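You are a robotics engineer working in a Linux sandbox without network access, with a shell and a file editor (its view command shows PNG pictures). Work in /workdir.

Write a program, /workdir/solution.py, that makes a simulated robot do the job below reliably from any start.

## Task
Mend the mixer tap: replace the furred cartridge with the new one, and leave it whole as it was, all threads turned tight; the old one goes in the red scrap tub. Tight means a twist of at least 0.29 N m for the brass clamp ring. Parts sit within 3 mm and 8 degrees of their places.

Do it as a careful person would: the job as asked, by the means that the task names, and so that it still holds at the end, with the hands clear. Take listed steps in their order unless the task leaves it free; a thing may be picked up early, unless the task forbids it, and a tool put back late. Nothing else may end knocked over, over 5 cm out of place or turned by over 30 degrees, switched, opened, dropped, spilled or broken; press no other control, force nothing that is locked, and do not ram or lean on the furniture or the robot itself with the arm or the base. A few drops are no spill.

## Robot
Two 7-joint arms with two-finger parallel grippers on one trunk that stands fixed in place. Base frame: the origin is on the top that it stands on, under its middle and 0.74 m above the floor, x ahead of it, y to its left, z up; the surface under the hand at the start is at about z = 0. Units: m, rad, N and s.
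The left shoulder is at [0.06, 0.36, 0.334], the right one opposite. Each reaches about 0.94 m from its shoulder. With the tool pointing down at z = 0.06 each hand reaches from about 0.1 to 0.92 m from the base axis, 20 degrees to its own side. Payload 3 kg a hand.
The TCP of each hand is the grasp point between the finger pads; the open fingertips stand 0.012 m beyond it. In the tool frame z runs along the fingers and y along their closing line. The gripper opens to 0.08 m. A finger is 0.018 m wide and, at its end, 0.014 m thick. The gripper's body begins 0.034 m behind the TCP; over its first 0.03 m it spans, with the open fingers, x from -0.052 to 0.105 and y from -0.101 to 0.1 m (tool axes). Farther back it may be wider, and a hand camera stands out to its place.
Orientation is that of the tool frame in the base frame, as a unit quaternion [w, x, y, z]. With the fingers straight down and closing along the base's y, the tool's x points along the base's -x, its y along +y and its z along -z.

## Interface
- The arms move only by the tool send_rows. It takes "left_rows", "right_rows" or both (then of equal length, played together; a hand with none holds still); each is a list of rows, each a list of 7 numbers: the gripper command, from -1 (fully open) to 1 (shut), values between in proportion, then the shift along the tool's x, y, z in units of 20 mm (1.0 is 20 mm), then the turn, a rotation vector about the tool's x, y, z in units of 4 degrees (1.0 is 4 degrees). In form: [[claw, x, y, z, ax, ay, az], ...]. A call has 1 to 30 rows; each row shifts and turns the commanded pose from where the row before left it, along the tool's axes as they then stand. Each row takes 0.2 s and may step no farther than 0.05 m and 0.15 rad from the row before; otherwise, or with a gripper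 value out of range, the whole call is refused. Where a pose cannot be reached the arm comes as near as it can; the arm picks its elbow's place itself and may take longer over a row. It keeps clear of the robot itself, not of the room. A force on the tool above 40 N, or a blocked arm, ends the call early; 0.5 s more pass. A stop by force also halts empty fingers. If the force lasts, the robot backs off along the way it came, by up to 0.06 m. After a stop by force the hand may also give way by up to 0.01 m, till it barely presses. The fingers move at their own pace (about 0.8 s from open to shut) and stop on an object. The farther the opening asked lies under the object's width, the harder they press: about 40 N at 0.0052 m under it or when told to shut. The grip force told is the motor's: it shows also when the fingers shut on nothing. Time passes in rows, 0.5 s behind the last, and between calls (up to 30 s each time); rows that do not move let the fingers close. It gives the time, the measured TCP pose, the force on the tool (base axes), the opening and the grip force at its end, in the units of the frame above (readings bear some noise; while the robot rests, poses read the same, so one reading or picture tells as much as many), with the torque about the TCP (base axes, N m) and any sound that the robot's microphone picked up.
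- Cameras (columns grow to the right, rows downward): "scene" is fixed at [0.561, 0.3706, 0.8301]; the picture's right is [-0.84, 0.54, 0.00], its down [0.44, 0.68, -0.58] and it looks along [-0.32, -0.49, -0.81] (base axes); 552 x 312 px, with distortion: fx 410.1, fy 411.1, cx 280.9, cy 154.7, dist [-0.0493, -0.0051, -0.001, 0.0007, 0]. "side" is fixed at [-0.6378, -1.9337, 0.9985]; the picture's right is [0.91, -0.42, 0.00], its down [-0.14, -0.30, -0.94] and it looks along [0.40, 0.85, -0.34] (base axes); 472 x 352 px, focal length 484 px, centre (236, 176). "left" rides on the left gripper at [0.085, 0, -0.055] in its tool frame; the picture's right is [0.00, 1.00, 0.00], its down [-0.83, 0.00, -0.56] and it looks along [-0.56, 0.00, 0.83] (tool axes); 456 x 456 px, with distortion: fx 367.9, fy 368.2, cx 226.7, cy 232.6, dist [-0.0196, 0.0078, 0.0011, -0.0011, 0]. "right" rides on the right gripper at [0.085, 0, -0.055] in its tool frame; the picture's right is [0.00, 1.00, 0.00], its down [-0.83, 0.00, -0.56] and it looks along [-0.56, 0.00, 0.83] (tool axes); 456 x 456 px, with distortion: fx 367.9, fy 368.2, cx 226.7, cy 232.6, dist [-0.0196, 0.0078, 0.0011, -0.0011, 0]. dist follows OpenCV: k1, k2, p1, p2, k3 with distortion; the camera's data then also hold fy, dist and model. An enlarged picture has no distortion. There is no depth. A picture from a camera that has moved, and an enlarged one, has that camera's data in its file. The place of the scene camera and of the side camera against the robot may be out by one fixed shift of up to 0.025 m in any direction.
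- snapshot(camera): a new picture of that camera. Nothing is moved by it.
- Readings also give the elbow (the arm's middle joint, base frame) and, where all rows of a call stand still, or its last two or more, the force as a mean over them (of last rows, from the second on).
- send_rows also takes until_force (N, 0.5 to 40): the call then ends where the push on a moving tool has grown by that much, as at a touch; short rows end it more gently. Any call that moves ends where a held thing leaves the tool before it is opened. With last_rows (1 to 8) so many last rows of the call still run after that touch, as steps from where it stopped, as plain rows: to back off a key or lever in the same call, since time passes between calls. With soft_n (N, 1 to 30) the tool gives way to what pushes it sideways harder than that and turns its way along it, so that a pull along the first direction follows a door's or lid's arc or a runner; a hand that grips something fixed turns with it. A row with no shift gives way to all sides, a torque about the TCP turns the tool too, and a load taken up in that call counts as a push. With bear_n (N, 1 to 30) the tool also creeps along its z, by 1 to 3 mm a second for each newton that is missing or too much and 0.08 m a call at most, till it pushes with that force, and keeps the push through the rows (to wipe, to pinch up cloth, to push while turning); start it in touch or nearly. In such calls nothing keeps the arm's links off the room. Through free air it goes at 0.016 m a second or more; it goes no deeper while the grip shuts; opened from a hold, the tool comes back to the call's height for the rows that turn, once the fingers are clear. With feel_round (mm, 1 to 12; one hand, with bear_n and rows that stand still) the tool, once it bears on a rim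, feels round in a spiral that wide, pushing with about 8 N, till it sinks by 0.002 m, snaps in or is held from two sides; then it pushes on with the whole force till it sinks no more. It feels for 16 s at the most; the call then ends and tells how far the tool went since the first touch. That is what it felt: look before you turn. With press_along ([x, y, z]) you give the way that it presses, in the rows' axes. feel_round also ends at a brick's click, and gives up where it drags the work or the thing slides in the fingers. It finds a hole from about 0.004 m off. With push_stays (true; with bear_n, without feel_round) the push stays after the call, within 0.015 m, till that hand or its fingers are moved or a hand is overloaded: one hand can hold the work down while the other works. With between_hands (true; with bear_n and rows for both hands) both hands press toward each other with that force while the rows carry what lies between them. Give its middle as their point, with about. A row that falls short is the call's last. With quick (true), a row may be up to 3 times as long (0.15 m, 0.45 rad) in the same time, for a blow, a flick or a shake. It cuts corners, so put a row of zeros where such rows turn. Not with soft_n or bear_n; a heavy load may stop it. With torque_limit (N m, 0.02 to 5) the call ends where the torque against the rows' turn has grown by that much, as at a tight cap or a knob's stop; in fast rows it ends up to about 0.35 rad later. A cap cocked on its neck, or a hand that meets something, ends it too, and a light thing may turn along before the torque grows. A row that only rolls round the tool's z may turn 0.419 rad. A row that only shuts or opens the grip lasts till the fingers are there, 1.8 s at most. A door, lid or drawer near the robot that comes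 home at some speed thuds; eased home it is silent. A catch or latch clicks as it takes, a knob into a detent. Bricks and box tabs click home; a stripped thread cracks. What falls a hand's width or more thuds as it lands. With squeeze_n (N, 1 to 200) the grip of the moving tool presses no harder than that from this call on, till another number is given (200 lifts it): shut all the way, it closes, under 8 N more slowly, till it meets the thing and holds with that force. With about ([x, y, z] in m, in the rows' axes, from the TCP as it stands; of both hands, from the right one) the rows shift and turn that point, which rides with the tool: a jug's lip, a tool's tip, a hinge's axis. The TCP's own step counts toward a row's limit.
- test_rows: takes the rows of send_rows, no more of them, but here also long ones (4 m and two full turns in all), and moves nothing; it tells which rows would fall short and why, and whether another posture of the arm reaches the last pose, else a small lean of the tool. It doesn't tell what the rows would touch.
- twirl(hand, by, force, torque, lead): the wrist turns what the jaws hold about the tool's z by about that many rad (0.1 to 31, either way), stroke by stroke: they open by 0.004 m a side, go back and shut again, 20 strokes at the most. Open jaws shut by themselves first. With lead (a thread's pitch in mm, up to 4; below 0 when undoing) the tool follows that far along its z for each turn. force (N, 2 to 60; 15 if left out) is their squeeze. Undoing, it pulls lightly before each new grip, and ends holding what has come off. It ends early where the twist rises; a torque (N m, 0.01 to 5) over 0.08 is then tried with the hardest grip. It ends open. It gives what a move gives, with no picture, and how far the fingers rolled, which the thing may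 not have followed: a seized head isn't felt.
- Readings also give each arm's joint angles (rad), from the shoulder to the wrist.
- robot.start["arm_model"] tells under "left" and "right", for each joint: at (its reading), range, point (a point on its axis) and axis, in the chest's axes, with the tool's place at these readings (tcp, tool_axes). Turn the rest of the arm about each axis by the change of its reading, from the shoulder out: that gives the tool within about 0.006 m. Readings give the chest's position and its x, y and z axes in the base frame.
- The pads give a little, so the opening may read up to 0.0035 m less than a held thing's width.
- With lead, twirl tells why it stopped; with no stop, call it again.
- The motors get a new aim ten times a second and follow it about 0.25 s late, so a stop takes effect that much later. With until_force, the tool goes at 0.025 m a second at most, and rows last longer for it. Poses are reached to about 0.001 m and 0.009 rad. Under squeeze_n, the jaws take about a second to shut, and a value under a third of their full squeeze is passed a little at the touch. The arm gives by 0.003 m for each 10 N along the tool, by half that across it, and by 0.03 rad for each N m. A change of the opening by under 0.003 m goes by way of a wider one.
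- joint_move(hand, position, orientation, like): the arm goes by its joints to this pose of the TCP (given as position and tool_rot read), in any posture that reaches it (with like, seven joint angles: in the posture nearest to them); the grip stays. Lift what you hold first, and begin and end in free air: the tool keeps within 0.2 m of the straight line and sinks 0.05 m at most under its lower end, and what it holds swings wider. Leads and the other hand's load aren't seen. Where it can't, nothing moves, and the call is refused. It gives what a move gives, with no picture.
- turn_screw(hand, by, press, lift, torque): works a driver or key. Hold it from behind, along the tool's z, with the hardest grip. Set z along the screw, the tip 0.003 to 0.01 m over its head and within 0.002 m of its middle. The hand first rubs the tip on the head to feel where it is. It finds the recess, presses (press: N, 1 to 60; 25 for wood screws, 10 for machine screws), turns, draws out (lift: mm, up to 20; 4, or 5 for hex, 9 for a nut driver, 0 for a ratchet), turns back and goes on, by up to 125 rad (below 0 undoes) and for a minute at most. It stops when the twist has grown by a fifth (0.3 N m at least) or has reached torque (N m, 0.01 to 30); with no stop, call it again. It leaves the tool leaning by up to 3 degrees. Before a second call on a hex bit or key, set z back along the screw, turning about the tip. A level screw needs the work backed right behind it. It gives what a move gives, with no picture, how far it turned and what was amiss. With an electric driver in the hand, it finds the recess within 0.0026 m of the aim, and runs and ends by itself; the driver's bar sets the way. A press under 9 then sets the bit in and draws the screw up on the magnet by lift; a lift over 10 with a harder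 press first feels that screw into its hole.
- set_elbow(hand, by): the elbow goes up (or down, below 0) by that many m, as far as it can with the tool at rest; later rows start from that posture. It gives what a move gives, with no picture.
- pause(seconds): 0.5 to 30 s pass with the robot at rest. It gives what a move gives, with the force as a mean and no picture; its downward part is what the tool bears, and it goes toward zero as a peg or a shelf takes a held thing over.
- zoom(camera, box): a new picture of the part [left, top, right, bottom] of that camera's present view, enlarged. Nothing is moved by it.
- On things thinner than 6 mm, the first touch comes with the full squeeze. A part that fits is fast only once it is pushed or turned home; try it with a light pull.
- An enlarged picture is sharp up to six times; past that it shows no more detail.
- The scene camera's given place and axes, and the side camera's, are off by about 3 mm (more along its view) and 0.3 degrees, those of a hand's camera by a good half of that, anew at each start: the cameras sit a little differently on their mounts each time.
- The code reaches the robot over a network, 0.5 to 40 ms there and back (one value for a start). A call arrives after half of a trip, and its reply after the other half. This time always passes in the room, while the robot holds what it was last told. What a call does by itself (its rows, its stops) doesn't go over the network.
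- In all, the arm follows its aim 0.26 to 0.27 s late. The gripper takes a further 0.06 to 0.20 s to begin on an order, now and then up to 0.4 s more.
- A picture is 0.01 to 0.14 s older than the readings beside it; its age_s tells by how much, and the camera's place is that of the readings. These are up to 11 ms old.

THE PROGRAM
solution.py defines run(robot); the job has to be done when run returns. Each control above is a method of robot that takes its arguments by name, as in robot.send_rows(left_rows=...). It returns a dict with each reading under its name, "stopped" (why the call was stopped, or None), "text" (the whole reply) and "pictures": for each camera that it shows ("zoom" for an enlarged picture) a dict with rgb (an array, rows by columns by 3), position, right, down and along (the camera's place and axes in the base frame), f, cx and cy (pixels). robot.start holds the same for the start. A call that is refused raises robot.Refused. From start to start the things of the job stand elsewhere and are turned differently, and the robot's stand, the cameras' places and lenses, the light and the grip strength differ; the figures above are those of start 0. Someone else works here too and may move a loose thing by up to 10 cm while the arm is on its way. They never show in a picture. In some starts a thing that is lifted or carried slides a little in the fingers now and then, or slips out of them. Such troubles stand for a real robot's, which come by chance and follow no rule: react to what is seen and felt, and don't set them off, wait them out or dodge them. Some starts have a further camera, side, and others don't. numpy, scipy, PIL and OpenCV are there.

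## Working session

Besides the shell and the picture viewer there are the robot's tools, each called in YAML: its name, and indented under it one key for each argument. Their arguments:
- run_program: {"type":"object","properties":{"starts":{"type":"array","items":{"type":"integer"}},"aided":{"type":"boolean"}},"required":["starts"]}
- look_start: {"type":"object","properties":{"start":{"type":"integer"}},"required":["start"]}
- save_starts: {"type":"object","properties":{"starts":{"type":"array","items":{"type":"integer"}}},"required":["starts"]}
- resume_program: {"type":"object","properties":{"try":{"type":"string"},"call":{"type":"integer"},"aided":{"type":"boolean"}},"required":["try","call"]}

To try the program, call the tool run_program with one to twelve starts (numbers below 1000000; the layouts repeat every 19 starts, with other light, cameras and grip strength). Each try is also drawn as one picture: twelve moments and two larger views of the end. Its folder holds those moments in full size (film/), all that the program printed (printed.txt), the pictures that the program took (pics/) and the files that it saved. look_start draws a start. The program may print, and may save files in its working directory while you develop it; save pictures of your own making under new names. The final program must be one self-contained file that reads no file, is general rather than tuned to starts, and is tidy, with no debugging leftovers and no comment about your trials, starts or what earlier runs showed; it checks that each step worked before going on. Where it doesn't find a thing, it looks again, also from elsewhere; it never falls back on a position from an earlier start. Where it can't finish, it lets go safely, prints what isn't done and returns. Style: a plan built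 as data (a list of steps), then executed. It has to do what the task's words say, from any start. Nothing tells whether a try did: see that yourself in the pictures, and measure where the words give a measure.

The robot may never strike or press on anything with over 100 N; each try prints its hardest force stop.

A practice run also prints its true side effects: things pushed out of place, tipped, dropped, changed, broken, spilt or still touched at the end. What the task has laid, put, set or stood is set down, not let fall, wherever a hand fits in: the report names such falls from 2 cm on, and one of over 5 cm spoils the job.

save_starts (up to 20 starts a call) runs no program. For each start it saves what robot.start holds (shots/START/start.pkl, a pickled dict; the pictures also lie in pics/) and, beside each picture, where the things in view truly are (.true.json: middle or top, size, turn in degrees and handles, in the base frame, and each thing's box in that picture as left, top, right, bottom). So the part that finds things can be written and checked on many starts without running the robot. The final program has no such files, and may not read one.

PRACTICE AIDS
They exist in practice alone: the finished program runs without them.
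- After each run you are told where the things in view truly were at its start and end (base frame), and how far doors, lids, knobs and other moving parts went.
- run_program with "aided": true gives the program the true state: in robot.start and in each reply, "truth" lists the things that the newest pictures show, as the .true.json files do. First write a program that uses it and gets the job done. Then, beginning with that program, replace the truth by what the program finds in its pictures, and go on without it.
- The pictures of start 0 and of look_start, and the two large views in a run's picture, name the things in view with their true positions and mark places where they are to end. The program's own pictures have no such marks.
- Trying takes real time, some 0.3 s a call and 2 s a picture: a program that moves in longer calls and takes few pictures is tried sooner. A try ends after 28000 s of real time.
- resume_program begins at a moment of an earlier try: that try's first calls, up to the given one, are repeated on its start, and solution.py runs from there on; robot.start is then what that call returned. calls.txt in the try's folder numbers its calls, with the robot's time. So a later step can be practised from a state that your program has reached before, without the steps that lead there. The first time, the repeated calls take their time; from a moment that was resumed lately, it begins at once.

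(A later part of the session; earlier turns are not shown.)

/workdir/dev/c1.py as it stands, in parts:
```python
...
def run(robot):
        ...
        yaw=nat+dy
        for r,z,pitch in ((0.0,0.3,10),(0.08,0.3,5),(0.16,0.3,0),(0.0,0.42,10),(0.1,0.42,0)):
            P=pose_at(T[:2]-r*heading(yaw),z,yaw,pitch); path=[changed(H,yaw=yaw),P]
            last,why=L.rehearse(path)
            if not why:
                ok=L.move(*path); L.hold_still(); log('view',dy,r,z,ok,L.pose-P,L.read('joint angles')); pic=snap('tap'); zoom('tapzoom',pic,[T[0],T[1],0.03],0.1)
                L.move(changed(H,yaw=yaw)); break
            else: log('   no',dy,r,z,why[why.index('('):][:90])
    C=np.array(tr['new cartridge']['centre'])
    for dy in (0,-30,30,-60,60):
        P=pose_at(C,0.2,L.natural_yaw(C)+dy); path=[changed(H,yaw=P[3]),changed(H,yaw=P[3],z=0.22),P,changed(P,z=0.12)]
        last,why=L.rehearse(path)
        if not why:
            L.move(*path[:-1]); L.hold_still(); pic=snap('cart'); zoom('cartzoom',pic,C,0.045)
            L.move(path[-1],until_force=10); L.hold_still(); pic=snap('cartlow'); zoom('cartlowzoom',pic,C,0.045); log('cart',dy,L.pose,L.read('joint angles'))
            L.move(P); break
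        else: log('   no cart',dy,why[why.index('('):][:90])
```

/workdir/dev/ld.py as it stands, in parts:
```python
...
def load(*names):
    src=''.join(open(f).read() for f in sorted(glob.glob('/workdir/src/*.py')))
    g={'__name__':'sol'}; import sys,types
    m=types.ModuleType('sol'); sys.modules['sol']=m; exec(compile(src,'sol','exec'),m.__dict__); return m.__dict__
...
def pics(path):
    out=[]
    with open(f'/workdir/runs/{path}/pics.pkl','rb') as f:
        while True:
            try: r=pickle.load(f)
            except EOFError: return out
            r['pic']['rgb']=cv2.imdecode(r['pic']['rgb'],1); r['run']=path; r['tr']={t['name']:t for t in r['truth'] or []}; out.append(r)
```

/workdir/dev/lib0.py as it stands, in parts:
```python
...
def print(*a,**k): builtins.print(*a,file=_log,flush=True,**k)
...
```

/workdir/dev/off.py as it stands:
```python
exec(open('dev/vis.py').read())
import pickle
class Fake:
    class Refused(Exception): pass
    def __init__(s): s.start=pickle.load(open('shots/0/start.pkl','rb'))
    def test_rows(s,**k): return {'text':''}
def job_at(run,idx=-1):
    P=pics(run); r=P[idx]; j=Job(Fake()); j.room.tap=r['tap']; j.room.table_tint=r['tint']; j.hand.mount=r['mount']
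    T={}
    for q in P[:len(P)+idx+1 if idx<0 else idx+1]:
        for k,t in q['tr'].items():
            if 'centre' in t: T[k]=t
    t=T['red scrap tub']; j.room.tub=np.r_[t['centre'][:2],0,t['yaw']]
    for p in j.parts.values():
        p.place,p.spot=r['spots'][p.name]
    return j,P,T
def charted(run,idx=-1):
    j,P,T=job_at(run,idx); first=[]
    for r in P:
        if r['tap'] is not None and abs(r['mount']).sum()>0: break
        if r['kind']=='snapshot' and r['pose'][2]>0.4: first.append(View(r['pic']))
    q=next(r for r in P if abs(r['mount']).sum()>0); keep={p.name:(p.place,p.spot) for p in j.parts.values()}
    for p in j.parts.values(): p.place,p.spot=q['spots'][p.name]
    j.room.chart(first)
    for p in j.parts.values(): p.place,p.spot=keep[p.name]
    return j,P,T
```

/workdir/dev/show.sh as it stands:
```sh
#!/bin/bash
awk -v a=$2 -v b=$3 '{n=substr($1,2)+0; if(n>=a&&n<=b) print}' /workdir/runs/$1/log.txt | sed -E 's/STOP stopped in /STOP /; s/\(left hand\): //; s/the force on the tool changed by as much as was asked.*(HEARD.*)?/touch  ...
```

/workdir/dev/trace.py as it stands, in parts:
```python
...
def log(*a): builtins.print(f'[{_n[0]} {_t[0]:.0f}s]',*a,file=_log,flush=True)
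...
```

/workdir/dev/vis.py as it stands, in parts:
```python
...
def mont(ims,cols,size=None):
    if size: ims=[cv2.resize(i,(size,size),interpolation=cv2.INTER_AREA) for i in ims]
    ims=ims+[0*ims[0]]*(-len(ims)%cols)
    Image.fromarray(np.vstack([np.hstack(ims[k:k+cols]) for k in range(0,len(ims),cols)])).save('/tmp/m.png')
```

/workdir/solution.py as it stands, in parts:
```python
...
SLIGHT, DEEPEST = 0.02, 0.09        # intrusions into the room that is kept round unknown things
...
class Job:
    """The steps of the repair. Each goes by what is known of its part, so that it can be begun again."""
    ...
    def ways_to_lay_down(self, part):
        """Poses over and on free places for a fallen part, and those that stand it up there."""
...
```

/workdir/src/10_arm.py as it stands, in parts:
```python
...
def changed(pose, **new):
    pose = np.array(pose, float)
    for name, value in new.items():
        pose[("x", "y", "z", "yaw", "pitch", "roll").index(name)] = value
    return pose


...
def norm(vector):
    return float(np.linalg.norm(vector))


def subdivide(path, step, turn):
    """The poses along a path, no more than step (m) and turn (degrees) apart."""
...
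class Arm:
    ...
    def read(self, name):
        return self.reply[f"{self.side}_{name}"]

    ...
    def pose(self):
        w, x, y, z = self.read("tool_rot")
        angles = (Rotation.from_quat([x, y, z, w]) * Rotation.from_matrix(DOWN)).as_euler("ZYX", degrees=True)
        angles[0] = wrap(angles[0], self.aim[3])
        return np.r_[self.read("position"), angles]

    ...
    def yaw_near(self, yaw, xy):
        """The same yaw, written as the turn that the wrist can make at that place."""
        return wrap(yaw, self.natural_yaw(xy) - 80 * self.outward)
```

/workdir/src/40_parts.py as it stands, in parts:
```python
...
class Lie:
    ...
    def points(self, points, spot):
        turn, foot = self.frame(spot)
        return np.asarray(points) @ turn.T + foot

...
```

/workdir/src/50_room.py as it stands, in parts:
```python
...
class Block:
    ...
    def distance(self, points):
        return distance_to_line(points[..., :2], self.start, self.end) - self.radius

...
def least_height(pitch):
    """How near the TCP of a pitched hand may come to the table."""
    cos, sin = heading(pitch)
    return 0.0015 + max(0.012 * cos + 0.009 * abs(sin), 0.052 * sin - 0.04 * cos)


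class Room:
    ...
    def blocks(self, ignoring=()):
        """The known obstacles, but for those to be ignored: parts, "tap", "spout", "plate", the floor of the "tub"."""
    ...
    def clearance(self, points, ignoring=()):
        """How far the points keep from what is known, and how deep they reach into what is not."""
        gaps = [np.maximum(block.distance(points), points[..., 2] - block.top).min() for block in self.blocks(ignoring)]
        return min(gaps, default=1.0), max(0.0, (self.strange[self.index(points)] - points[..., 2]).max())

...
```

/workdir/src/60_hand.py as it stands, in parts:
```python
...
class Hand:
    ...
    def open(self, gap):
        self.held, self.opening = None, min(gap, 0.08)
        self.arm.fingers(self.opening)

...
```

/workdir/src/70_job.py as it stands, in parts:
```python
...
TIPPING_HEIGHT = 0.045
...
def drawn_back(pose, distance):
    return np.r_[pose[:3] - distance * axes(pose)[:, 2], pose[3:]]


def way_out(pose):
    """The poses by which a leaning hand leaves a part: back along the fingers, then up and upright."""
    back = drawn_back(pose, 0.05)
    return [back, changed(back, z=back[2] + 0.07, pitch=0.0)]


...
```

```bash
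cd /workdir; cat dev/vis.py; cat > /tmp/t1.py <<'E'
exec(open('dev/off.py').read())
P=pics('038_start26'); idx=[i for i,r in enumerate(P) if r['n']==685][0]
j,P,T=charted('038_start26',idx)
for p in j.parts.values(): print(p.name,p.place,p.spot)
print({k:(t['centre'],t.get('size')) for k,t in T.items()})
part=j.parts['new cartridge']; part.lie=part.lies[1]; part.place='table'
for spot in (np.array([0.2195,-0.1398,0,-122.02]),np.array([0.5814,0.3194,0,-54.7])):
    part.spot=spot; j.hand.opening=0.058
    yaw=j.arm.yaw_near(spot[3],spot)
    grip = part.lie.holds[0].pose(spot, yaw, part.lie.tips[0][0])
    way = [drawn_back(grip, 0.09), grip]
    for start, end in part.lie.tips:
        way += [changed(grip, z=spot[2] + z, pitch=pitch) for z, pitch in ((TIPPING_HEIGHT, start), (TIPPING_HEIGHT, end), (least_height(end), end))]
    print(spot,j.room.clearance(j.hand.points(way),[part,'table']),norm((drawn_back(way[-1], 0.21)[:3] - j.arm.shoulder)[:2]))
    way+=way_out(way[-1])
    print(j.room.clearance(j.hand.points(subdivide(way,0.02,8)),[part,'table']))
img=np.dstack([j.room.bare*200,j.room.strange*900,j.room.bare*0]).astype(np.uint8)
for b in j.room.blocks():
    img[b.distance(j.room.cells)<0]=(255,255,255)
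cv2.imwrite('/tmp/m.png',cv2.resize(img[::-1,::-1],None,fx=3,fy=3,interpolation=0))
E
python3 /tmp/t1.py; dev/show.sh 038_start26 574 590 200 | grep -v find_tub
```

```text
import sys; sys.path.insert(0,'/workdir/dev'); from ld import *; G=load(); globals().update(G)
from PIL import Image
np.set_printoptions(precision=2,suppress=True,linewidth=170)
PARTS={p.name:p for p in make_parts().values()}
def tspot(r,name):
    t=r['tr'].get({'lever':'mixer lever'}.get(name,name))
    if t is None: return None
    yaw=t['yaw']-90; c=np.array(t['centre'][:2])
    if name=='lever': c=c-0.0335*heading(yaw)
    if 'cartridge' in name: c=c-0.0015*heading(yaw)
    return np.r_[c,t['foot_top_z'][0],yaw]
def draw(view,shape,turn,origin,hidden=None,sc=1,col=(0,255,0)):
    im=cv2.resize(view.rgb.astype(np.uint8),None,fx=sc,fy=sc,interpolation=cv2.INTER_CUBIC); P=shape.edges((view.eye-origin)@turn)[0]@turn.T+origin
    for u in (view.project(P)+0.5)*sc-0.5: cv2.circle(im,tuple(np.int32(np.round(u*16))),12,col,-1,cv2.LINE_AA,4)
    return im
def mont(ims,cols,size=None):
    if size: ims=[cv2.resize(i,(size,size),interpolation=cv2.INTER_AREA) for i in ims]
    ims=ims+[0*ims[0]]*(-len(ims)%cols)
    Image.fromarray(np.vstack([np.hstack(ims[k:k+cols]) for k in range(0,len(ims),cols)])).save('/tmp/m.png')
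lever table [  0.42   0.14   0.   138.65]
chrome dome table [   0.3    -0.18    0.   -204.05]
red stop ring table [   0.46    0.22    0.   -156.88]
brass clamp ring table [   0.48    0.3     0.   -145.75]
furred cartridge table [   0.06   -0.16    0.   -218.1 ]
new cartridge table [   0.22   -0.14    0.   -122.02]
{'new cartridge': ([0.223, -0.136, 0.018], [0.035, 0.038, 0.072]), 'chrome dome': ([0.299, -0.179, 0.017], [0.054, 0.054, 0.034]), 'mixer lever': ([0.395, 0.162, 0.017], [0.042, 0.109, 0.033]), 'red scrap tub': ([-0.004, -0.17, 0.02], [0.13, 0.1, 0.04]), 'leaflet': ([0.542, -0.047, 0.133], [0.42, 0.193, 0.265]), 'little shampoo bottle': ([0.435, 0.58, 0.036], [0.03, 0.03, 0.072]), 'red stop ring': ([0.459, 0.221, 0.005], [0.035, 0.035, 0.009]), 'brass clamp ring': ([0.48, 0.299, 0.008], [0.047, 0.047, 0.016]), 'furred cartridge': ([-0.008, -0.169, 0.04], [0.035, 0.038, 0.072])}
[   0.22   -0.14    0.   -122.02] (np.float64(-0.009171782466457333), np.float64(0.058529590788856625)) 0.6612973228883942
(np.float64(-0.009171782466457333), np.float64(0.058529590788856625))
[  0.58   0.32   0.   -54.7 ] (np.float64(0.023577934264505968), np.float64(0.03994488890263409)) 0.6584762610070457
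(np.float64(0.023577934264505968), np.float64(0.04562942545258401))
[574 505s] MOVED new cartridge [0.604, 0.292, 0.017] -> [0.61, 0.289, 0.018] 154.0 tilt 90
[574 505s] send 4 [0.6047 0.3102 0.0866] [64.1 25.1 -0.2] F [0.4, 0.8, -0.2] T -0.02 gap 0.0516 
[575 506s] send 1 fingers [0.6048 0.3103 0.0865] [64.1 25.1 -0.2] F [-0.18, -0.03, -0.57] T 0.01 gap 0.0578 
[577 509s] send 9 [0.589 0.2762 0.1504] [ 63.7 -25.2 0.3] F [0.5, -0.7, 0.0] T 0.04 gap 0.0578 q[-0.3 0.3 0.6 2.3 -0.9 0.8 2.1] 
[578 510s] send 3 [0.5886 0.2763 0.1005] [ 63.6 -25.1 0.3] F [0.6, 0.3, 0.6] T -0.01 gap 0.0578 
[579 511s] send 2 [0.5883 0.2765 0.1002] [ 63.6 -25.2 0.3] F [0.14, -0.09, -0.34] T 0.0 gap 0.0578 
[581 511s] recognise new cartridge at [0.6071 0.284 ] score 0.63 lie 1 [ 0.6151 0.294 0. 64.4034] was [ 0.5999 0.3002 0. 63.9479] true [0.61, 0.289, 0.018] (array([ 0.61 , 0.289, -0.001, 64. ]), 90)
[582 513s] send 1 fingers [0.5883 0.2765 0.1002] [ 63.6 -25.2 0.3] F [-0.23, 0.17, -0.14] T -0.03 gap 0.0578 
[583 514s] send 1 fingers [0.5883 0.2765 0.1002] [ 63.6 -25.2 0.3] F [0.17, -0.2, -0.12] T 0.0 gap 0.0578 
[585 515s] send 3 [0.6036 0.2692 0.1495] [ 64.1 -25.3 0.3] F [-0.1, -0.9, -1.3] T -0.01 gap 0.0578 
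[586 518s] send 11 {'until_force': 4} [0.604 0.2691 0.1025] [ 64. -25.2 0.2] F [0.3, 0.7, 0.5] T 0.0 gap 0.0578 STOP row 11 touch 
[586 518s] ## the hand met something on its way down
[587 519s] send 1 fingers [0.6038 0.2693 0.1034] [ 64. -25.2 0.2] F [0.05, -0.04, 0.06] T 0.01 gap 0.0698 
[589 523s] send 20 {'until_force': 20} [0.6045 0.27 0.2008] [ 64. -25.1 0.1] F [-0.7, 0.0, 0.3] T -0.02 gap 0.0698 
[590 524s] send 1 fingers [0.6044 0.2699 0.1996] [ 64. -25.1 0.1] F [0.18, -0.18, -0.11] T -0.01 gap 0.0579 
```

View /workdir/runs/038_start26/film.png

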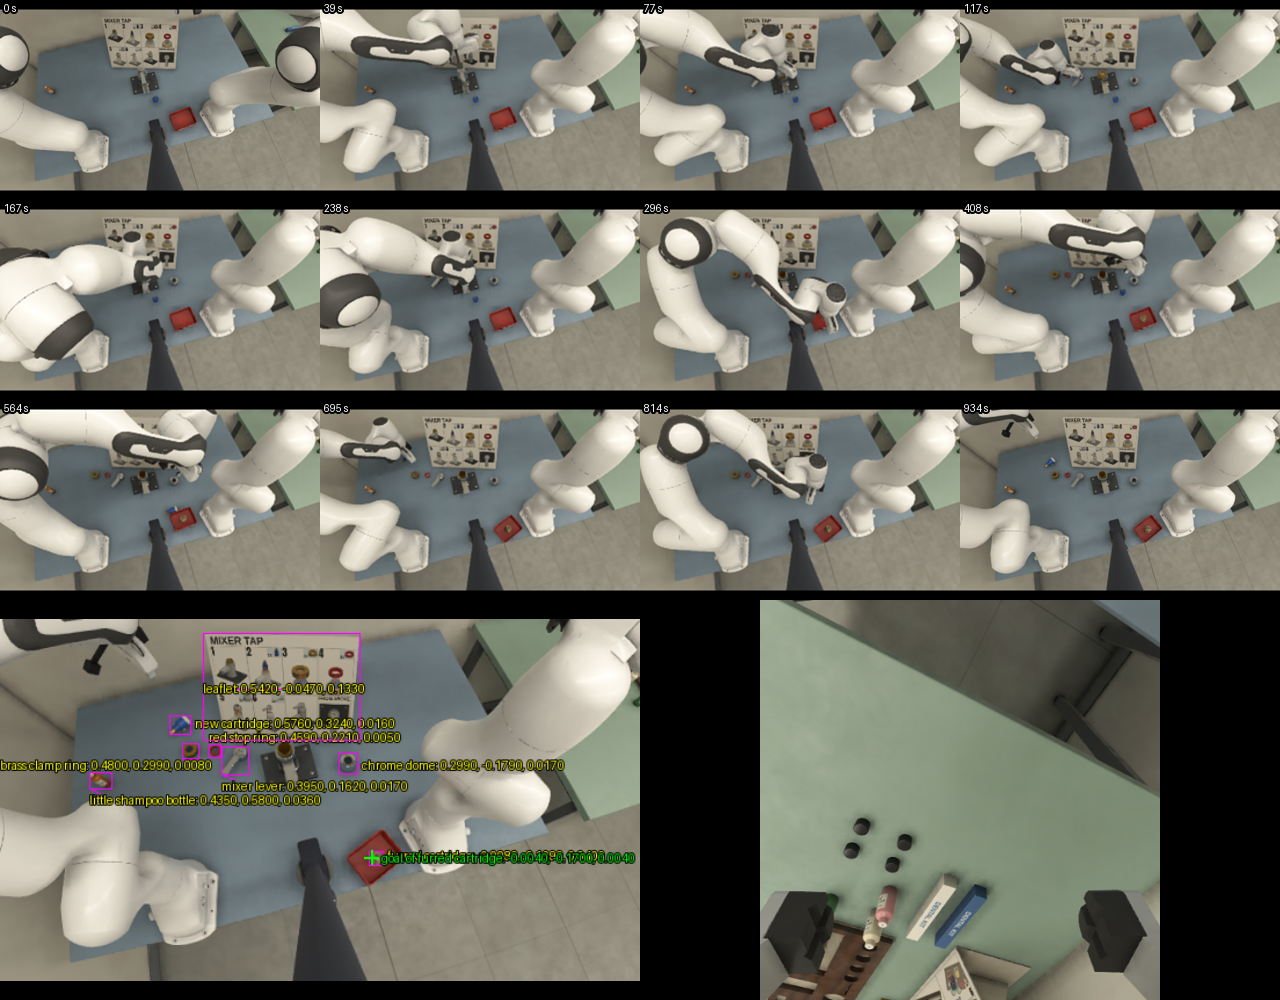

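```bash
cd /workdir; ls runs/*/pics.pkl | sed 's/runs.//; s/.pics.pkl//' | tr '\n' ' '; cat > /tmp/t2.py <<'E'
exec(open('dev/off.py').read())
import sys,time
best={}
for f in sorted(glob.glob('runs/*/pics.pkl')):
    run=f.split('/')[1]
    if int(run[:3])<22 or run[:3]=='028': continue
    L=open(f'runs/{run}/log.txt').read()
    m=re.search(r'\[(\d+) \d+s\] ## fit the new cartridge',L)
    if m: best[int(run.split('start')[1])%19]=(run,int(m.group(1)))
print(best)
pickle.dump(best,open('/tmp/best.pkl','wb'))
ims=[]
for lay,(run,n) in sorted(best.items()):
    P=pics(run); idx=[i for i,r in enumerate(P) if r['n']>n][0]
    j,P,T=charted(run,idx)
    part=j.parts['new cartridge']
    pickle.dump(dict(bare=j.room.bare,strange=j.room.strange,from_bare=j.room.from_bare,tap=j.room.tap,tub=j.room.tub,spots={k:(p.place,p.spot) for k,p in j.parts.items()},T=T),open(f'/workdir/dev/room{lay}.pkl','wb'))
    img=np.dstack([j.room.strange*900,j.room.bare*120,j.room.bare*0]).astype(np.uint8)
    for b in j.room.blocks(): img[b.distance(j.room.cells)<0]=(255,255,255)
    for b in j.room.robot: img[b.distance(j.room.cells)<0]=(90,90,255)
    img=np.ascontiguousarray(img[::-1,::-1][30:230,40:240]); cv2.putText(img,str(lay),(3,15),0,0.5,(255,255,0))
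    ims.append(img)
mont(ims,5,300)
E
python3 /tmp/t2.py
```

```text
015_start0 015_start4 016_start1 016_start2 016_start3 016_start4 016_start5 016_start6 016_start7 016_start8 018_start1 018_start7 019_start1 019_start7 021_start10 021_start11 021_start12 021_start13 021_start14 021_start15 021_start16 021_start2 021_start4 021_start6 021_start9 022_start19 022_start20 022_start21 022_start22 022_start23 022_start24 022_start25 022_start26 022_start27 022_start28 022_start29 022_start4 025_start0 025_start1 025_start10 025_start12 025_start3 025_start5 025_start7 025_start9 027_start1 027_start12 027_start3 027_start5 029_start19 029_start23 029_start30 029_start31 029_start32 029_start33 029_start34 029_start35 029_start36 029_start37 029_start39 029_start4 030_start23 030_start30 030_start31 030_start33 030_start35 030_start36 030_start37 030_start39 030_start4 030_start40 030_start41 030_start42 031_start31 031_start37 032_start43 033_start31 033_start37 033_start4 034_start23 034_start30 034_start35 034_start36 034_start4 034_start40 034_start41 034_start42 035_start30 035_start33 035_start4 035_start42 036_start23 036_start33 036_start36 036_start39 036_start41 037_start12 037_start20 037_start23 037_start27 037_start41 038_start16 038_start2 038_start20 038_start23 038_start26 038_start9 {1: ('038_start20', 314), 2: ('034_start40', 256), 3: ('037_start41', 220), 4: ('038_start23', 274), 5: ('022_start24', 194), 6: ('022_start25', 328), 7: ('038_start26', 243), 8: ('037_start27', 278), 9: ('038_start9', 267), 10: ('022_start29', 217), 0: ('029_start19', 264), 13: ('029_start32', 209), 15: ('029_start34', 206), 16: ('038_start16', 291), 12: ('037_start12', 216), 18: ('033_start37', 232), 17: ('036_start36', 217), 11: ('035_start30', 240), 14: ('036_start33', 273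)}
```

View /tmp/m.png

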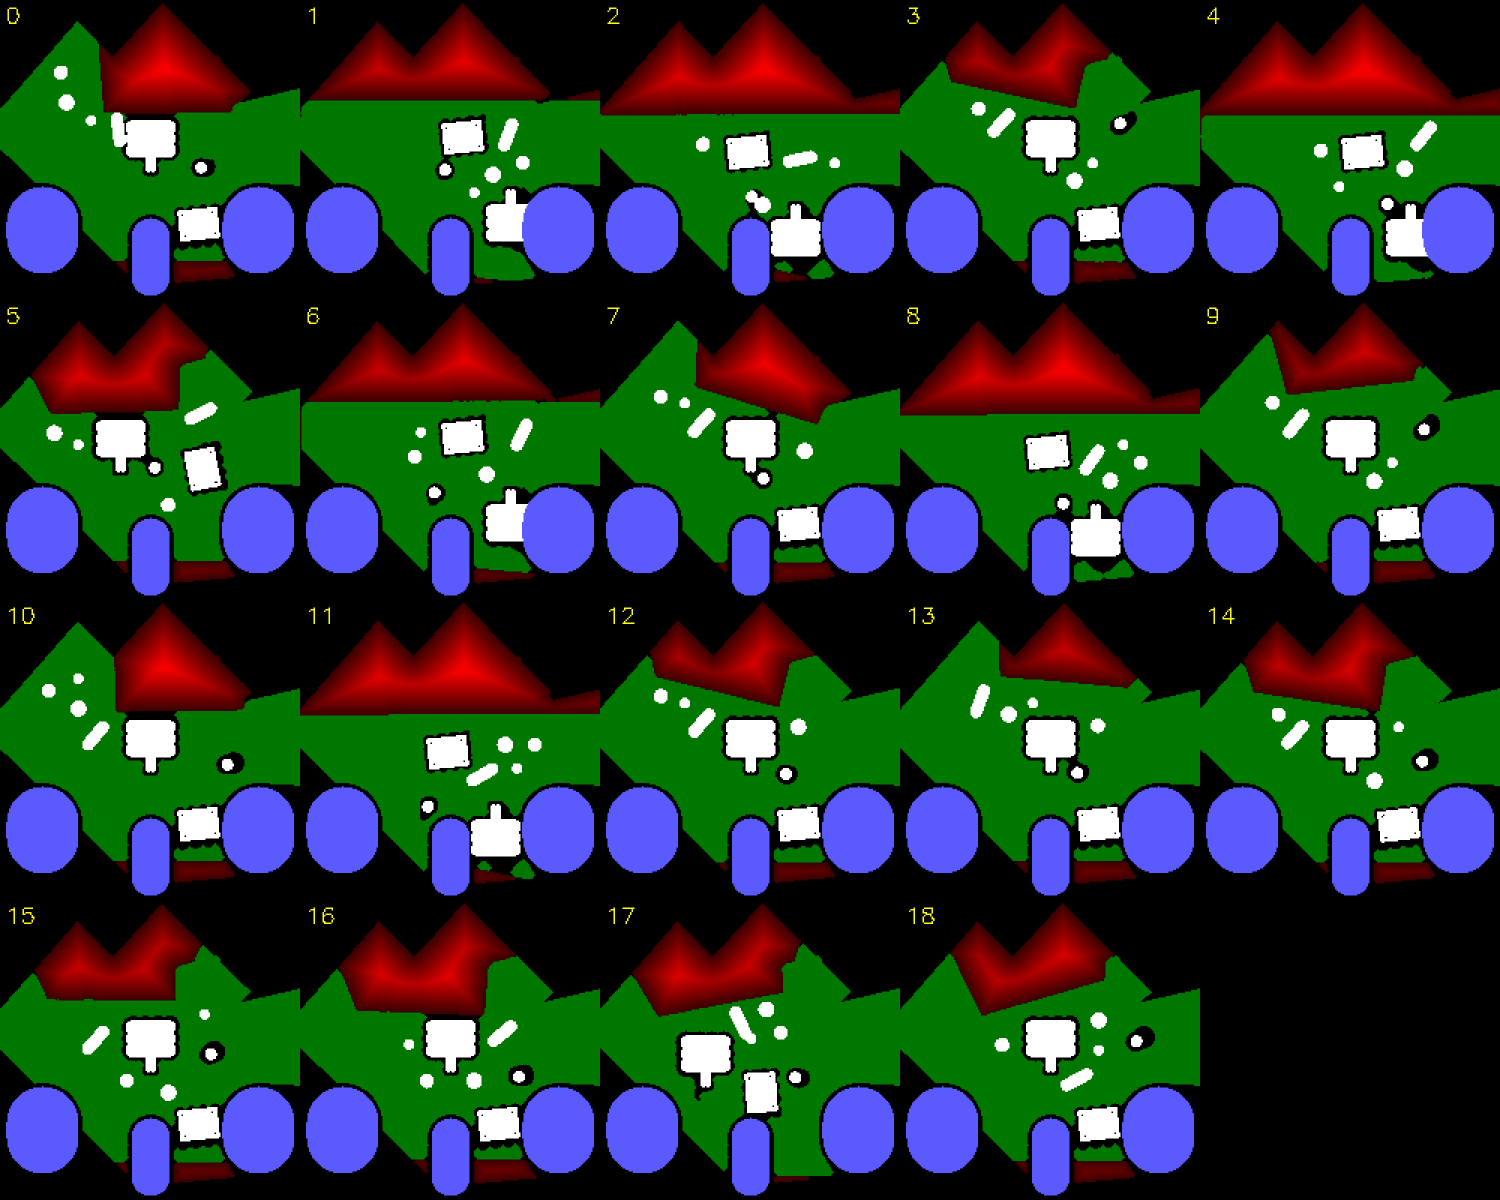

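```bash
cd /workdir; ls runs/028_start3; head -c 1500 runs/028_start3/printed.txt; tail -40 runs/028_start3/solution.py; cat >> dev/off.py <<'E'
def room_of(lay):
    d=pickle.load(open(f'/workdir/dev/room{lay}.pkl','rb')); j=Job(Fake())
    for k in ('bare','strange','from_bare','tap','tub'): setattr(j.room,k,d[k])
    for k,p in j.parts.items(): p.place,p.spot=d['spots'][k]
    return j,d['T']
E
cat > /tmp/t3.py <<'E'
exec(open('dev/off.py').read())
import time
for lay in range(19):
    j,T=room_of(lay); part=j.parts['new cartridge']; part.lie=part.lies[1]; part.place='hand'
    h=j.hand; h.held=part; h.opening=0.034; h.foot=np.array([0.011,0,0.018]); h.twist=0; h.pitch=0
    t=time.time(); W=list(j.ways_to_lay_down(part)); t=time.time()-t
    c=[j.room.clearance(h.points(subdivide(w,0.02,8))) for w in W]
    print(lay,len(W),'first40 good',sum(k>0.01 and s<=SLIGHT for k,s in c[:40]),'all good',sum(k>0.01 and s<=SLIGHT for k,s in c),round(t,1),[w[1][[0,1,3]].round(2).tolist() for w,(k,s) in zip(W,c) if k>0.01 and s<=SLIGHT][:4])
E
python3 /tmp/t3.py
```

```text
calls.txt
film.png
log.txt
printed.txt
solution.py
def _hand(a,r):
    v,part,pose,foot,twist=a; t=_tr(part)
    return part.name,'shift',(1000*r[0]).round(1),'seen',round(r[1],2),*(() if t is None else ('true',(1000*(axes(pose).T@(t[0][:3]-pose[:3])-foot)).round(1),round(wrap(t[0][3]-pose[3]-twist),1),'tilt',t[1]))
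_wrapf('measure_in_hand',_hand)
_wrapf('recognise',lambda a,r:(a[1].name,'at',a[2][:2],'score',round(r[0],2),'lie',r[1] and a[1].lies.index(r[1]),r[2],'was',a[1].spot,'true',_T.get(_NAMES.get(a[1].name,a[1].name),{}).get('centre'),_tr(a[1])))
_wrapf('measure_on_tap',lambda a,r:(a[1].name,'rise',round(1000*r[0],1),'seen',round(r[1],2),'true',_tr(a[1])))
_wrapf('find_tub',lambda a,r:(r,_T.get('red scrap tub',{}).get('centre')))
_wrapf('adjust_tap',lambda a,r:(len(a[0]),r))
_wrapf('find_plates',lambda a,r:([(float(round(s,1)),p.round(3).tolist()) for s,p in r],))
def _tagged(cls,name):
    f=getattr(cls,name)
    def g(s,*a):
        old=_tag[0]; _tag[0]=name+''.join(' '+x.name for x in a if isinstance(x,Part))
        try: return f(s,*a)
        finally:
            _tag[0]=old
            if name=='find_window': log('window',s.window)
    setattr(cls,name,g)
for _m in ('sees_on_tap','find','pick_up','find_tub','over_tub','find_window','tip_over'): _tagged(Job,_m)
_tagged(Hand,'look_at_load')
_run=run
def run(robot):
    try: _run(_Robot(robot))
    except Exception: log(traceback.format_exc()); raise
def run(robot):
    job=Job(robot); hand,arm,room=job.hand,job.arm,job.room
    job.make_room(); hand.go_to_hub(); lie=job.parts['clamp ring'].lies[1]; turns=(-140,-110,-80,-50,-20,20,50,80,110)
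    log(turns)
    for y in np.arange(0.45,-0.31,-0.125):
        s=f'{y:6.2f} '
        for x in np.arange(0.15,0.56,0.1):
            s+=f' {np.hypot(x-0.06,y-0.36):.2f}:'
            for t in turns:
                spot=np.array([x,y,0,arm.natural_yaw((x,y))+t])
                job.grip_yaws=lambda l,sp:[sp[3]]
                way=next(job.ways_to_tip(lie,spot))
                if np.hypot(x-0.06,y-0.36)<0.25: s+=' '; continue
                last,why=arm.rehearse([changed(way[0],z=0.2)]+way)
                s+='#' if not why else ('n' if last[4]<-1 else 'p')if 'body' in why else 'o' if 'other arm' in why else 'j' if 'joint' in why else '?'
        log(s)
0 40 first40 good 21 all good 21 0.6 [[0.31, -0.23, -125.87], [0.32, -0.23, -85.87], [0.29, -0.27, -128.85], [0.29, -0.26, -168.85]]
1 18 first40 good 6 all good 6 0.6 [[0.13, -0.0, -177.49], [0.23, 0.12, 13.66], [0.13, 0.05, -135.09], [0.17, 0.09, -125.25]]
2 2 first40 good 0 all good 0 0.5 []
3 55 first40 good 21 all good 35 0.7 [[0.35, -0.16, -160.03], [0.27, -0.22, -169.24], [0.29, -0.22, 0.76], [0.29, -0.25, -128.21]]
4 17 first40 good 8 all good 8 0.5 [[0.25, -0.34, -174.06], [0.26, -0.35, -94.06], [0.23, -0.34, -175.59], [0.25, -0.35, -45.59]]
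5 8 first40 good 4 all good 4 0.5 [[0.38, -0.31, -84.14], [0.35, -0.32, -166.2], [0.37, -0.33, -36.2], [0.36, -0.33, -86.2]]
6 3 first40 good 0 all good 0 0.5 []
7 12 first40 good 1 all good 1 0.6 [[0.4, 0.35, 66.62]]
8 3 first40 good 1 all good 1 0.6 [[0.09, 0.07, -141.89]]
9 27 first40 good 11 all good 11 0.6 [[0.35, -0.16, -160.03], [0.42, -0.17, -115.32], [0.42, -0.19, -116.32], [0.27, -0.22, -169.24]]
10 20 first40 good 4 all good 4 0.6 [[0.25, -0.17, -40.92], [0.25, -0.19, -41.58], [0.24, -0.19, -91.58], [0.4, 0.37, 69.98]]
11 2 first40 good 0 all good 0 0.5 []
12 35 first40 good 16 all good 16 0.7 [[0.26, -0.23, -90.99], [0.33, -0.26, -165.71], [0.25, -0.23, -42.77], [0.24, -0.23, -92.77]]
13 39 first40 good 11 all good 11 0.7 [[0.33, -0.23, -35.87], [0.31, -0.22, -205.87], [0.3, -0.23, -87.53], [0.29, -0.21, -207.53]]
14 57 first40 good 32 all good 46 0.6 [[0.37, -0.25, -33.45], [0.35, -0.24, -203.45], [0.37, -0.24, 6.55], [0.37, -0.26, -162.71]]
15 25 first40 good 20 all good 20 0.5 [[0.39, -0.25, -31.94], [0.35, -0.26, -164.19], [0.37, -0.27, -34.19], [0.36, -0.27, -84.19]]
16 47 first40 good 13 all good 15 0.8 [[0.48, -0.25, -75.02], [0.31, -0.3, -168.51], [0.41, -0.31, -32.76], [0.35, -0.33, -126.2]]
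17 175 first40 good 26 all good 127 0.9 [[0.31, -0.2, -165.11], [0.33, -0.21, -35.11], [0.39, -0.18, -157.82], [0.31, -0.22, -165.87]]
18 27 first40 good 8 all good 8 0.6 [[0.42, 0.35, 66.8], [0.25, -0.25, -43.31], [0.43, -0.27, -118.51], [0.41, -0.29, -120.65]]
```

```bash
cd /workdir; grep -v "test:" runs/028_start3/log.txt | tail -9 | cut -c1-200; grep test: runs/028_start3/log.txt | sed -E 's/^\[[^]]*\] *//; s/[0-9.]+/N/g' | sort | uniq -c | sort -rn | head; grep -h "tip_over\|does not stand" -l runs/*/log.txt | head -30
```

```text
[0 0s] (-140, -110, -80, -50, -20, 20, 50, 80, 110)
[0 0s]   0.45  0.13:          0.21:          0.30:#nnnnnnjj 0.40:#######jj 0.50:########j
[0 0s]   0.33  0.10:          0.19:          0.29:nnnnnnnjj 0.39:####j##jj 0.49:########j
[0 0s]   0.20  0.18:          0.25:          0.33:###nnnjjj 0.42:#######jj 0.52:#########
[0 0s]   0.08  0.30:pppnnnnjj 0.34:#p##nnjjj 0.41:#######jj 0.48:########j 0.57:#########
[0 0s]  -0.05  0.42:ppppp#njj 0.45:########j 0.50:######### 0.57:######### 0.64:####??###
[0 0s]  -0.17  0.54:oppoopnoo 0.57:##ppo###o 0.61:##p#??### 0.66:###????## 0.73:###????##
[0 0s]  -0.30  0.67:ooooooooo 0.69:oooonoooo 0.72:#pp????#o 0.77:?#??????j 0.82:?????????
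runs/034_start30/log.txt
runs/034_start33/log.txt
runs/034_start42/log.txt
runs/038_start26/log.txt
```

```bash
cd /workdir; for d in src_029 src_031 src_034; do echo == $d; grep -n "TIPPING_TURNS\|0\.36\b" $d/70_job.py | cut -c1-200; done; for r in runs/0{29,30,31,32,33,34,35,36,37,38}_*; do grep -H -E " 5[67]\.[0-9] .*STOP" $r/log.txt | sed -E 's/ +/ /g; s/runs.//; s/.log.txt//' | cut -c1-130 ; done
```

```text
== src_029
8:TIPPING_TURNS = (-60, -100, 30, -20, -140, 70)
9:TIGHT = (0.38, 0.36, 0.34, 0.32, 0.3)
255:            if known > 0.006 and strange <= daring and norm((drawn_back(way[-1], 0.21)[:3] - self.arm.shoulder)[:2]) > 0.36:
301:        places = patch((0.3, 0.0, 0.0), 0.36, 0.02).reshape(-1, 3)
325:        for place, turn in product(self.free_places()[:400:3], TIPPING_TURNS):
== src_031
8:TIPPING_TURNS = (-60, -100, 30, -20, -140, 70)
9:TIGHT = (0.38, 0.36, 0.34, 0.32, 0.3)
262:            if known > 0.006 and strange <= daring and norm((drawn_back(way[-1], 0.21)[:3] - self.arm.shoulder)[:2]) > 0.36:
310:        places = patch((0.3, 0.0, 0.0), 0.36, 0.02).reshape(-1, 3)
334:        for place, turn in product(self.free_places()[:400:3], TIPPING_TURNS):
== src_034
9:TIPPING_TURNS = (-60, -100, 30, -20, -140, 70)
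10:TIGHT = (0.38, 0.36, 0.34, 0.32, 0.3)
324:            if known > 0.006 and strange <= daring and norm((drawn_back(way[-1], 0.21)[:3] - self.arm.shoulder)[:2]) > 0.36:
372:        places = patch((0.3, 0.0, 0.0), 0.36, 0.02).reshape(-1, 3)
396:        for place, turn in product(self.free_places()[:400:3], TIPPING_TURNS):
029_start19:[639 773s] send 15 {'until_force': 2.5} [0.4601 0.3018 0.0236] [62.7 56.8 -0.1] F [-0.3, -1.0, -0.4] T 0.02 gap 0.041 
037_start12:[344 402s] send 15 {'until_force': 2.5} [0.3756 0.3674 0.0306] [70.7 56.9 0.6] F [-0.1, -0.3, 0.4] T 0.0 gap 0.0335 ST
```

View /workdir/runs/038_start2/film.png

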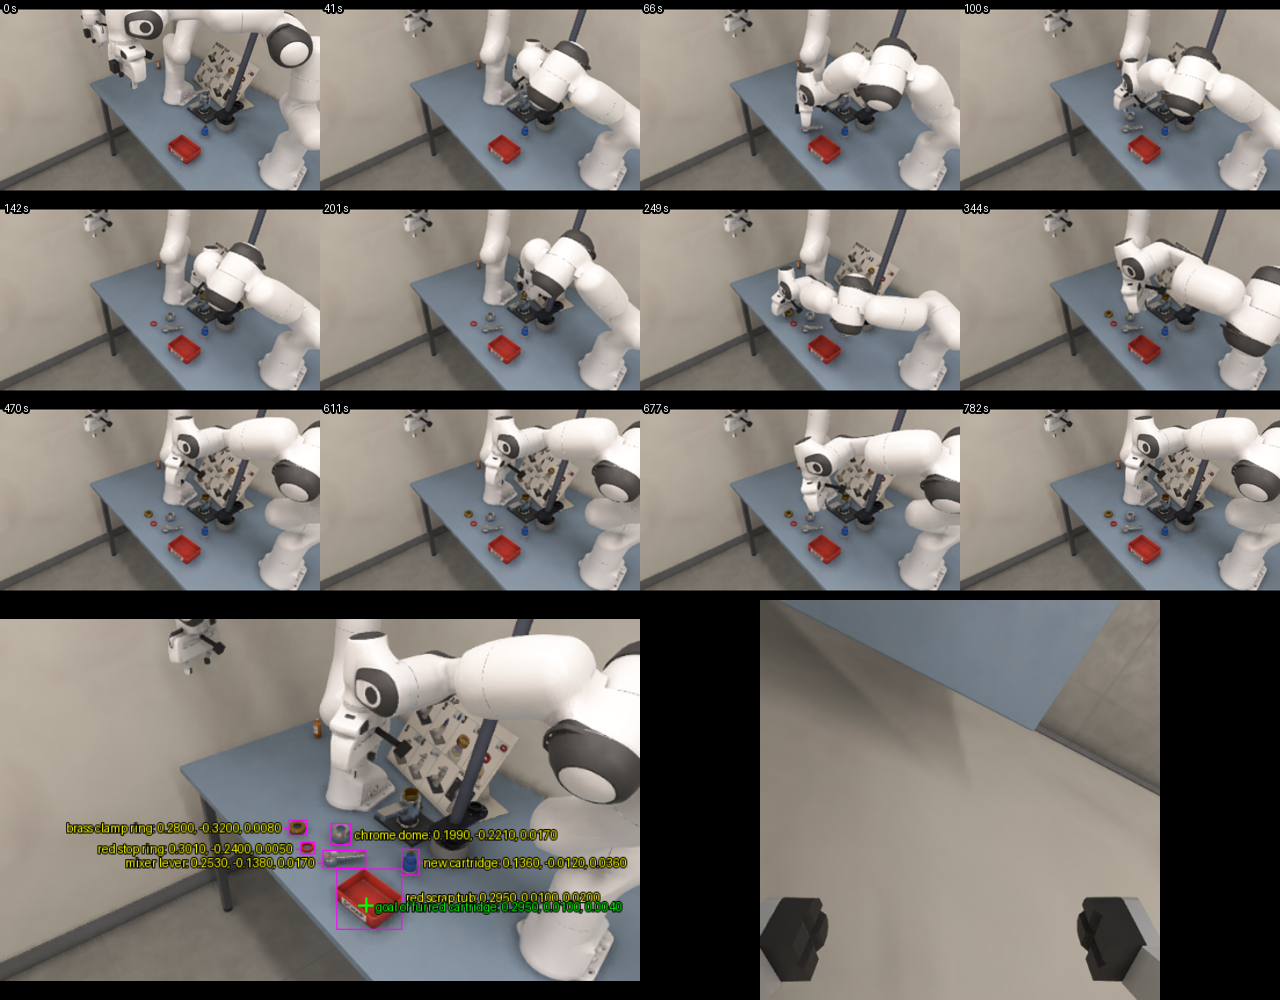

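```bash
cd /workdir; cat > /tmp/t4.py <<'E'
exec(open('dev/off.py').read())
best=pickle.load(open('/tmp/best.pkl','rb')); ims=[]
for lay in (1,2,4,6,8,11):
    P=pics(best[lay][0]); ims.append(P[0]['pic']['rgb'])
    s=pickle.load(open(f'shots/{lay}/start.pkl','rb')); print(lay,s['left_position'],s['right_position'])
P=pics('038_start23')
S=[r for r in P if r['n']>337 and r['n']<412]
print([(r['n'],r['kind']) for r in S])
ims+=[cv2.resize(r['pic']['rgb'],(456,456)) for r in S if r['kind']=='snapshot'][:6]
mont(ims,4,340)
E
python3 /tmp/t4.py; dev/show.sh 038_start23 337 411 230 | grep "recogn\|measure_on"; for l in 0 3 5 7 9 10 12 13 14 15 16 17 18; do python3 -c "
import pickle; s=pickle.load(open('shots/$l/start.pkl','rb')); print($l,s['left_position'],s['right_position'])"; done
```

```text
1 [0.4817, -0.0579, 0.4406] [0.3566, -0.4255, 0.4003]
2 [0.5072, -0.0828, 0.4425] [0.4303, -0.534, 0.4017]
4 [0.4829, -0.0473, 0.396] [0.4515, -0.4676, 0.4082]
6 [0.485, -0.013, 0.4183] [0.3694, -0.5583, 0.3833]
8 [0.4843, -0.0301, 0.3956] [0.4648, -0.5025, 0.4074]
11 [0.4769, -0.0875, 0.3907] [0.4317, -0.4958, 0.4467]
[(342, 'snapshot'), (343, 'zoom'), (367, 'snapshot'), (395, 'snapshot'), (398, 'snapshot'), (401, 'snapshot'), (404, 'snapshot'), (405, 'zoom'), (408, 'snapshot'), (411, 'snapshot')]
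[343 396s] recognise_lean new cartridge None (array([ 0.047, -0.239, 0.012, -102. ]), 180)
[343 396s] measure_on_tap new cartridge rise -6.4 seen 0.7 true (array([ 0.047, -0.239, 0.012, -102. ]), 180)
[405 419s] recognise new cartridge at [ 0.0518 -0.2404] score 0.24 lie 0 [ 0.0354 -0.2462 0.012 204. ] was [ 0.0095 -0.1998 0. 0.1173] true [0.047, -0.239, 0.048] (array([ 0.047, -0.239, 0.012, -102. ]), 180)
0 [0.5693, 0.0353, 0.3738] [0.4947, -0.3673, 0.3868]
3 [0.4841, 0.0333, 0.4193] [0.4409, -0.2841, 0.3992]
5 [0.5582, 0.2677, 0.4127] [0.6649, -0.1546, 0.4259]
7 [0.5182, 0.1414, 0.3967] [0.4452, -0.3367, 0.3949]
9 [0.4822, 0.0531, 0.4009] [0.5247, -0.3754, 0.4468]
10 [0.5858, 0.02, 0.3639] [0.4783, -0.4038, 0.4401]
12 [0.594, 0.1407, 0.3551] [0.4449, -0.3726, 0.3744]
13 [0.565, 0.1011, 0.4566] [0.4045, -0.3167, 0.4438]
14 [0.4806, 0.066, 0.3972] [0.4156, -0.3552, 0.4233]
15 [0.4817, 0.0575, 0.4343] [0.4485, -0.3107, 0.3519]
16 [0.5584, 0.04, 0.3698] [0.4141, -0.3771, 0.3662]
17 [0.4023, 0.3299, 0.3753] [0.4968, -0.1351, 0.4547]
18 [0.4837, 0.0374, 0.3799] [0.4964, -0.4149, 0.3948]
```

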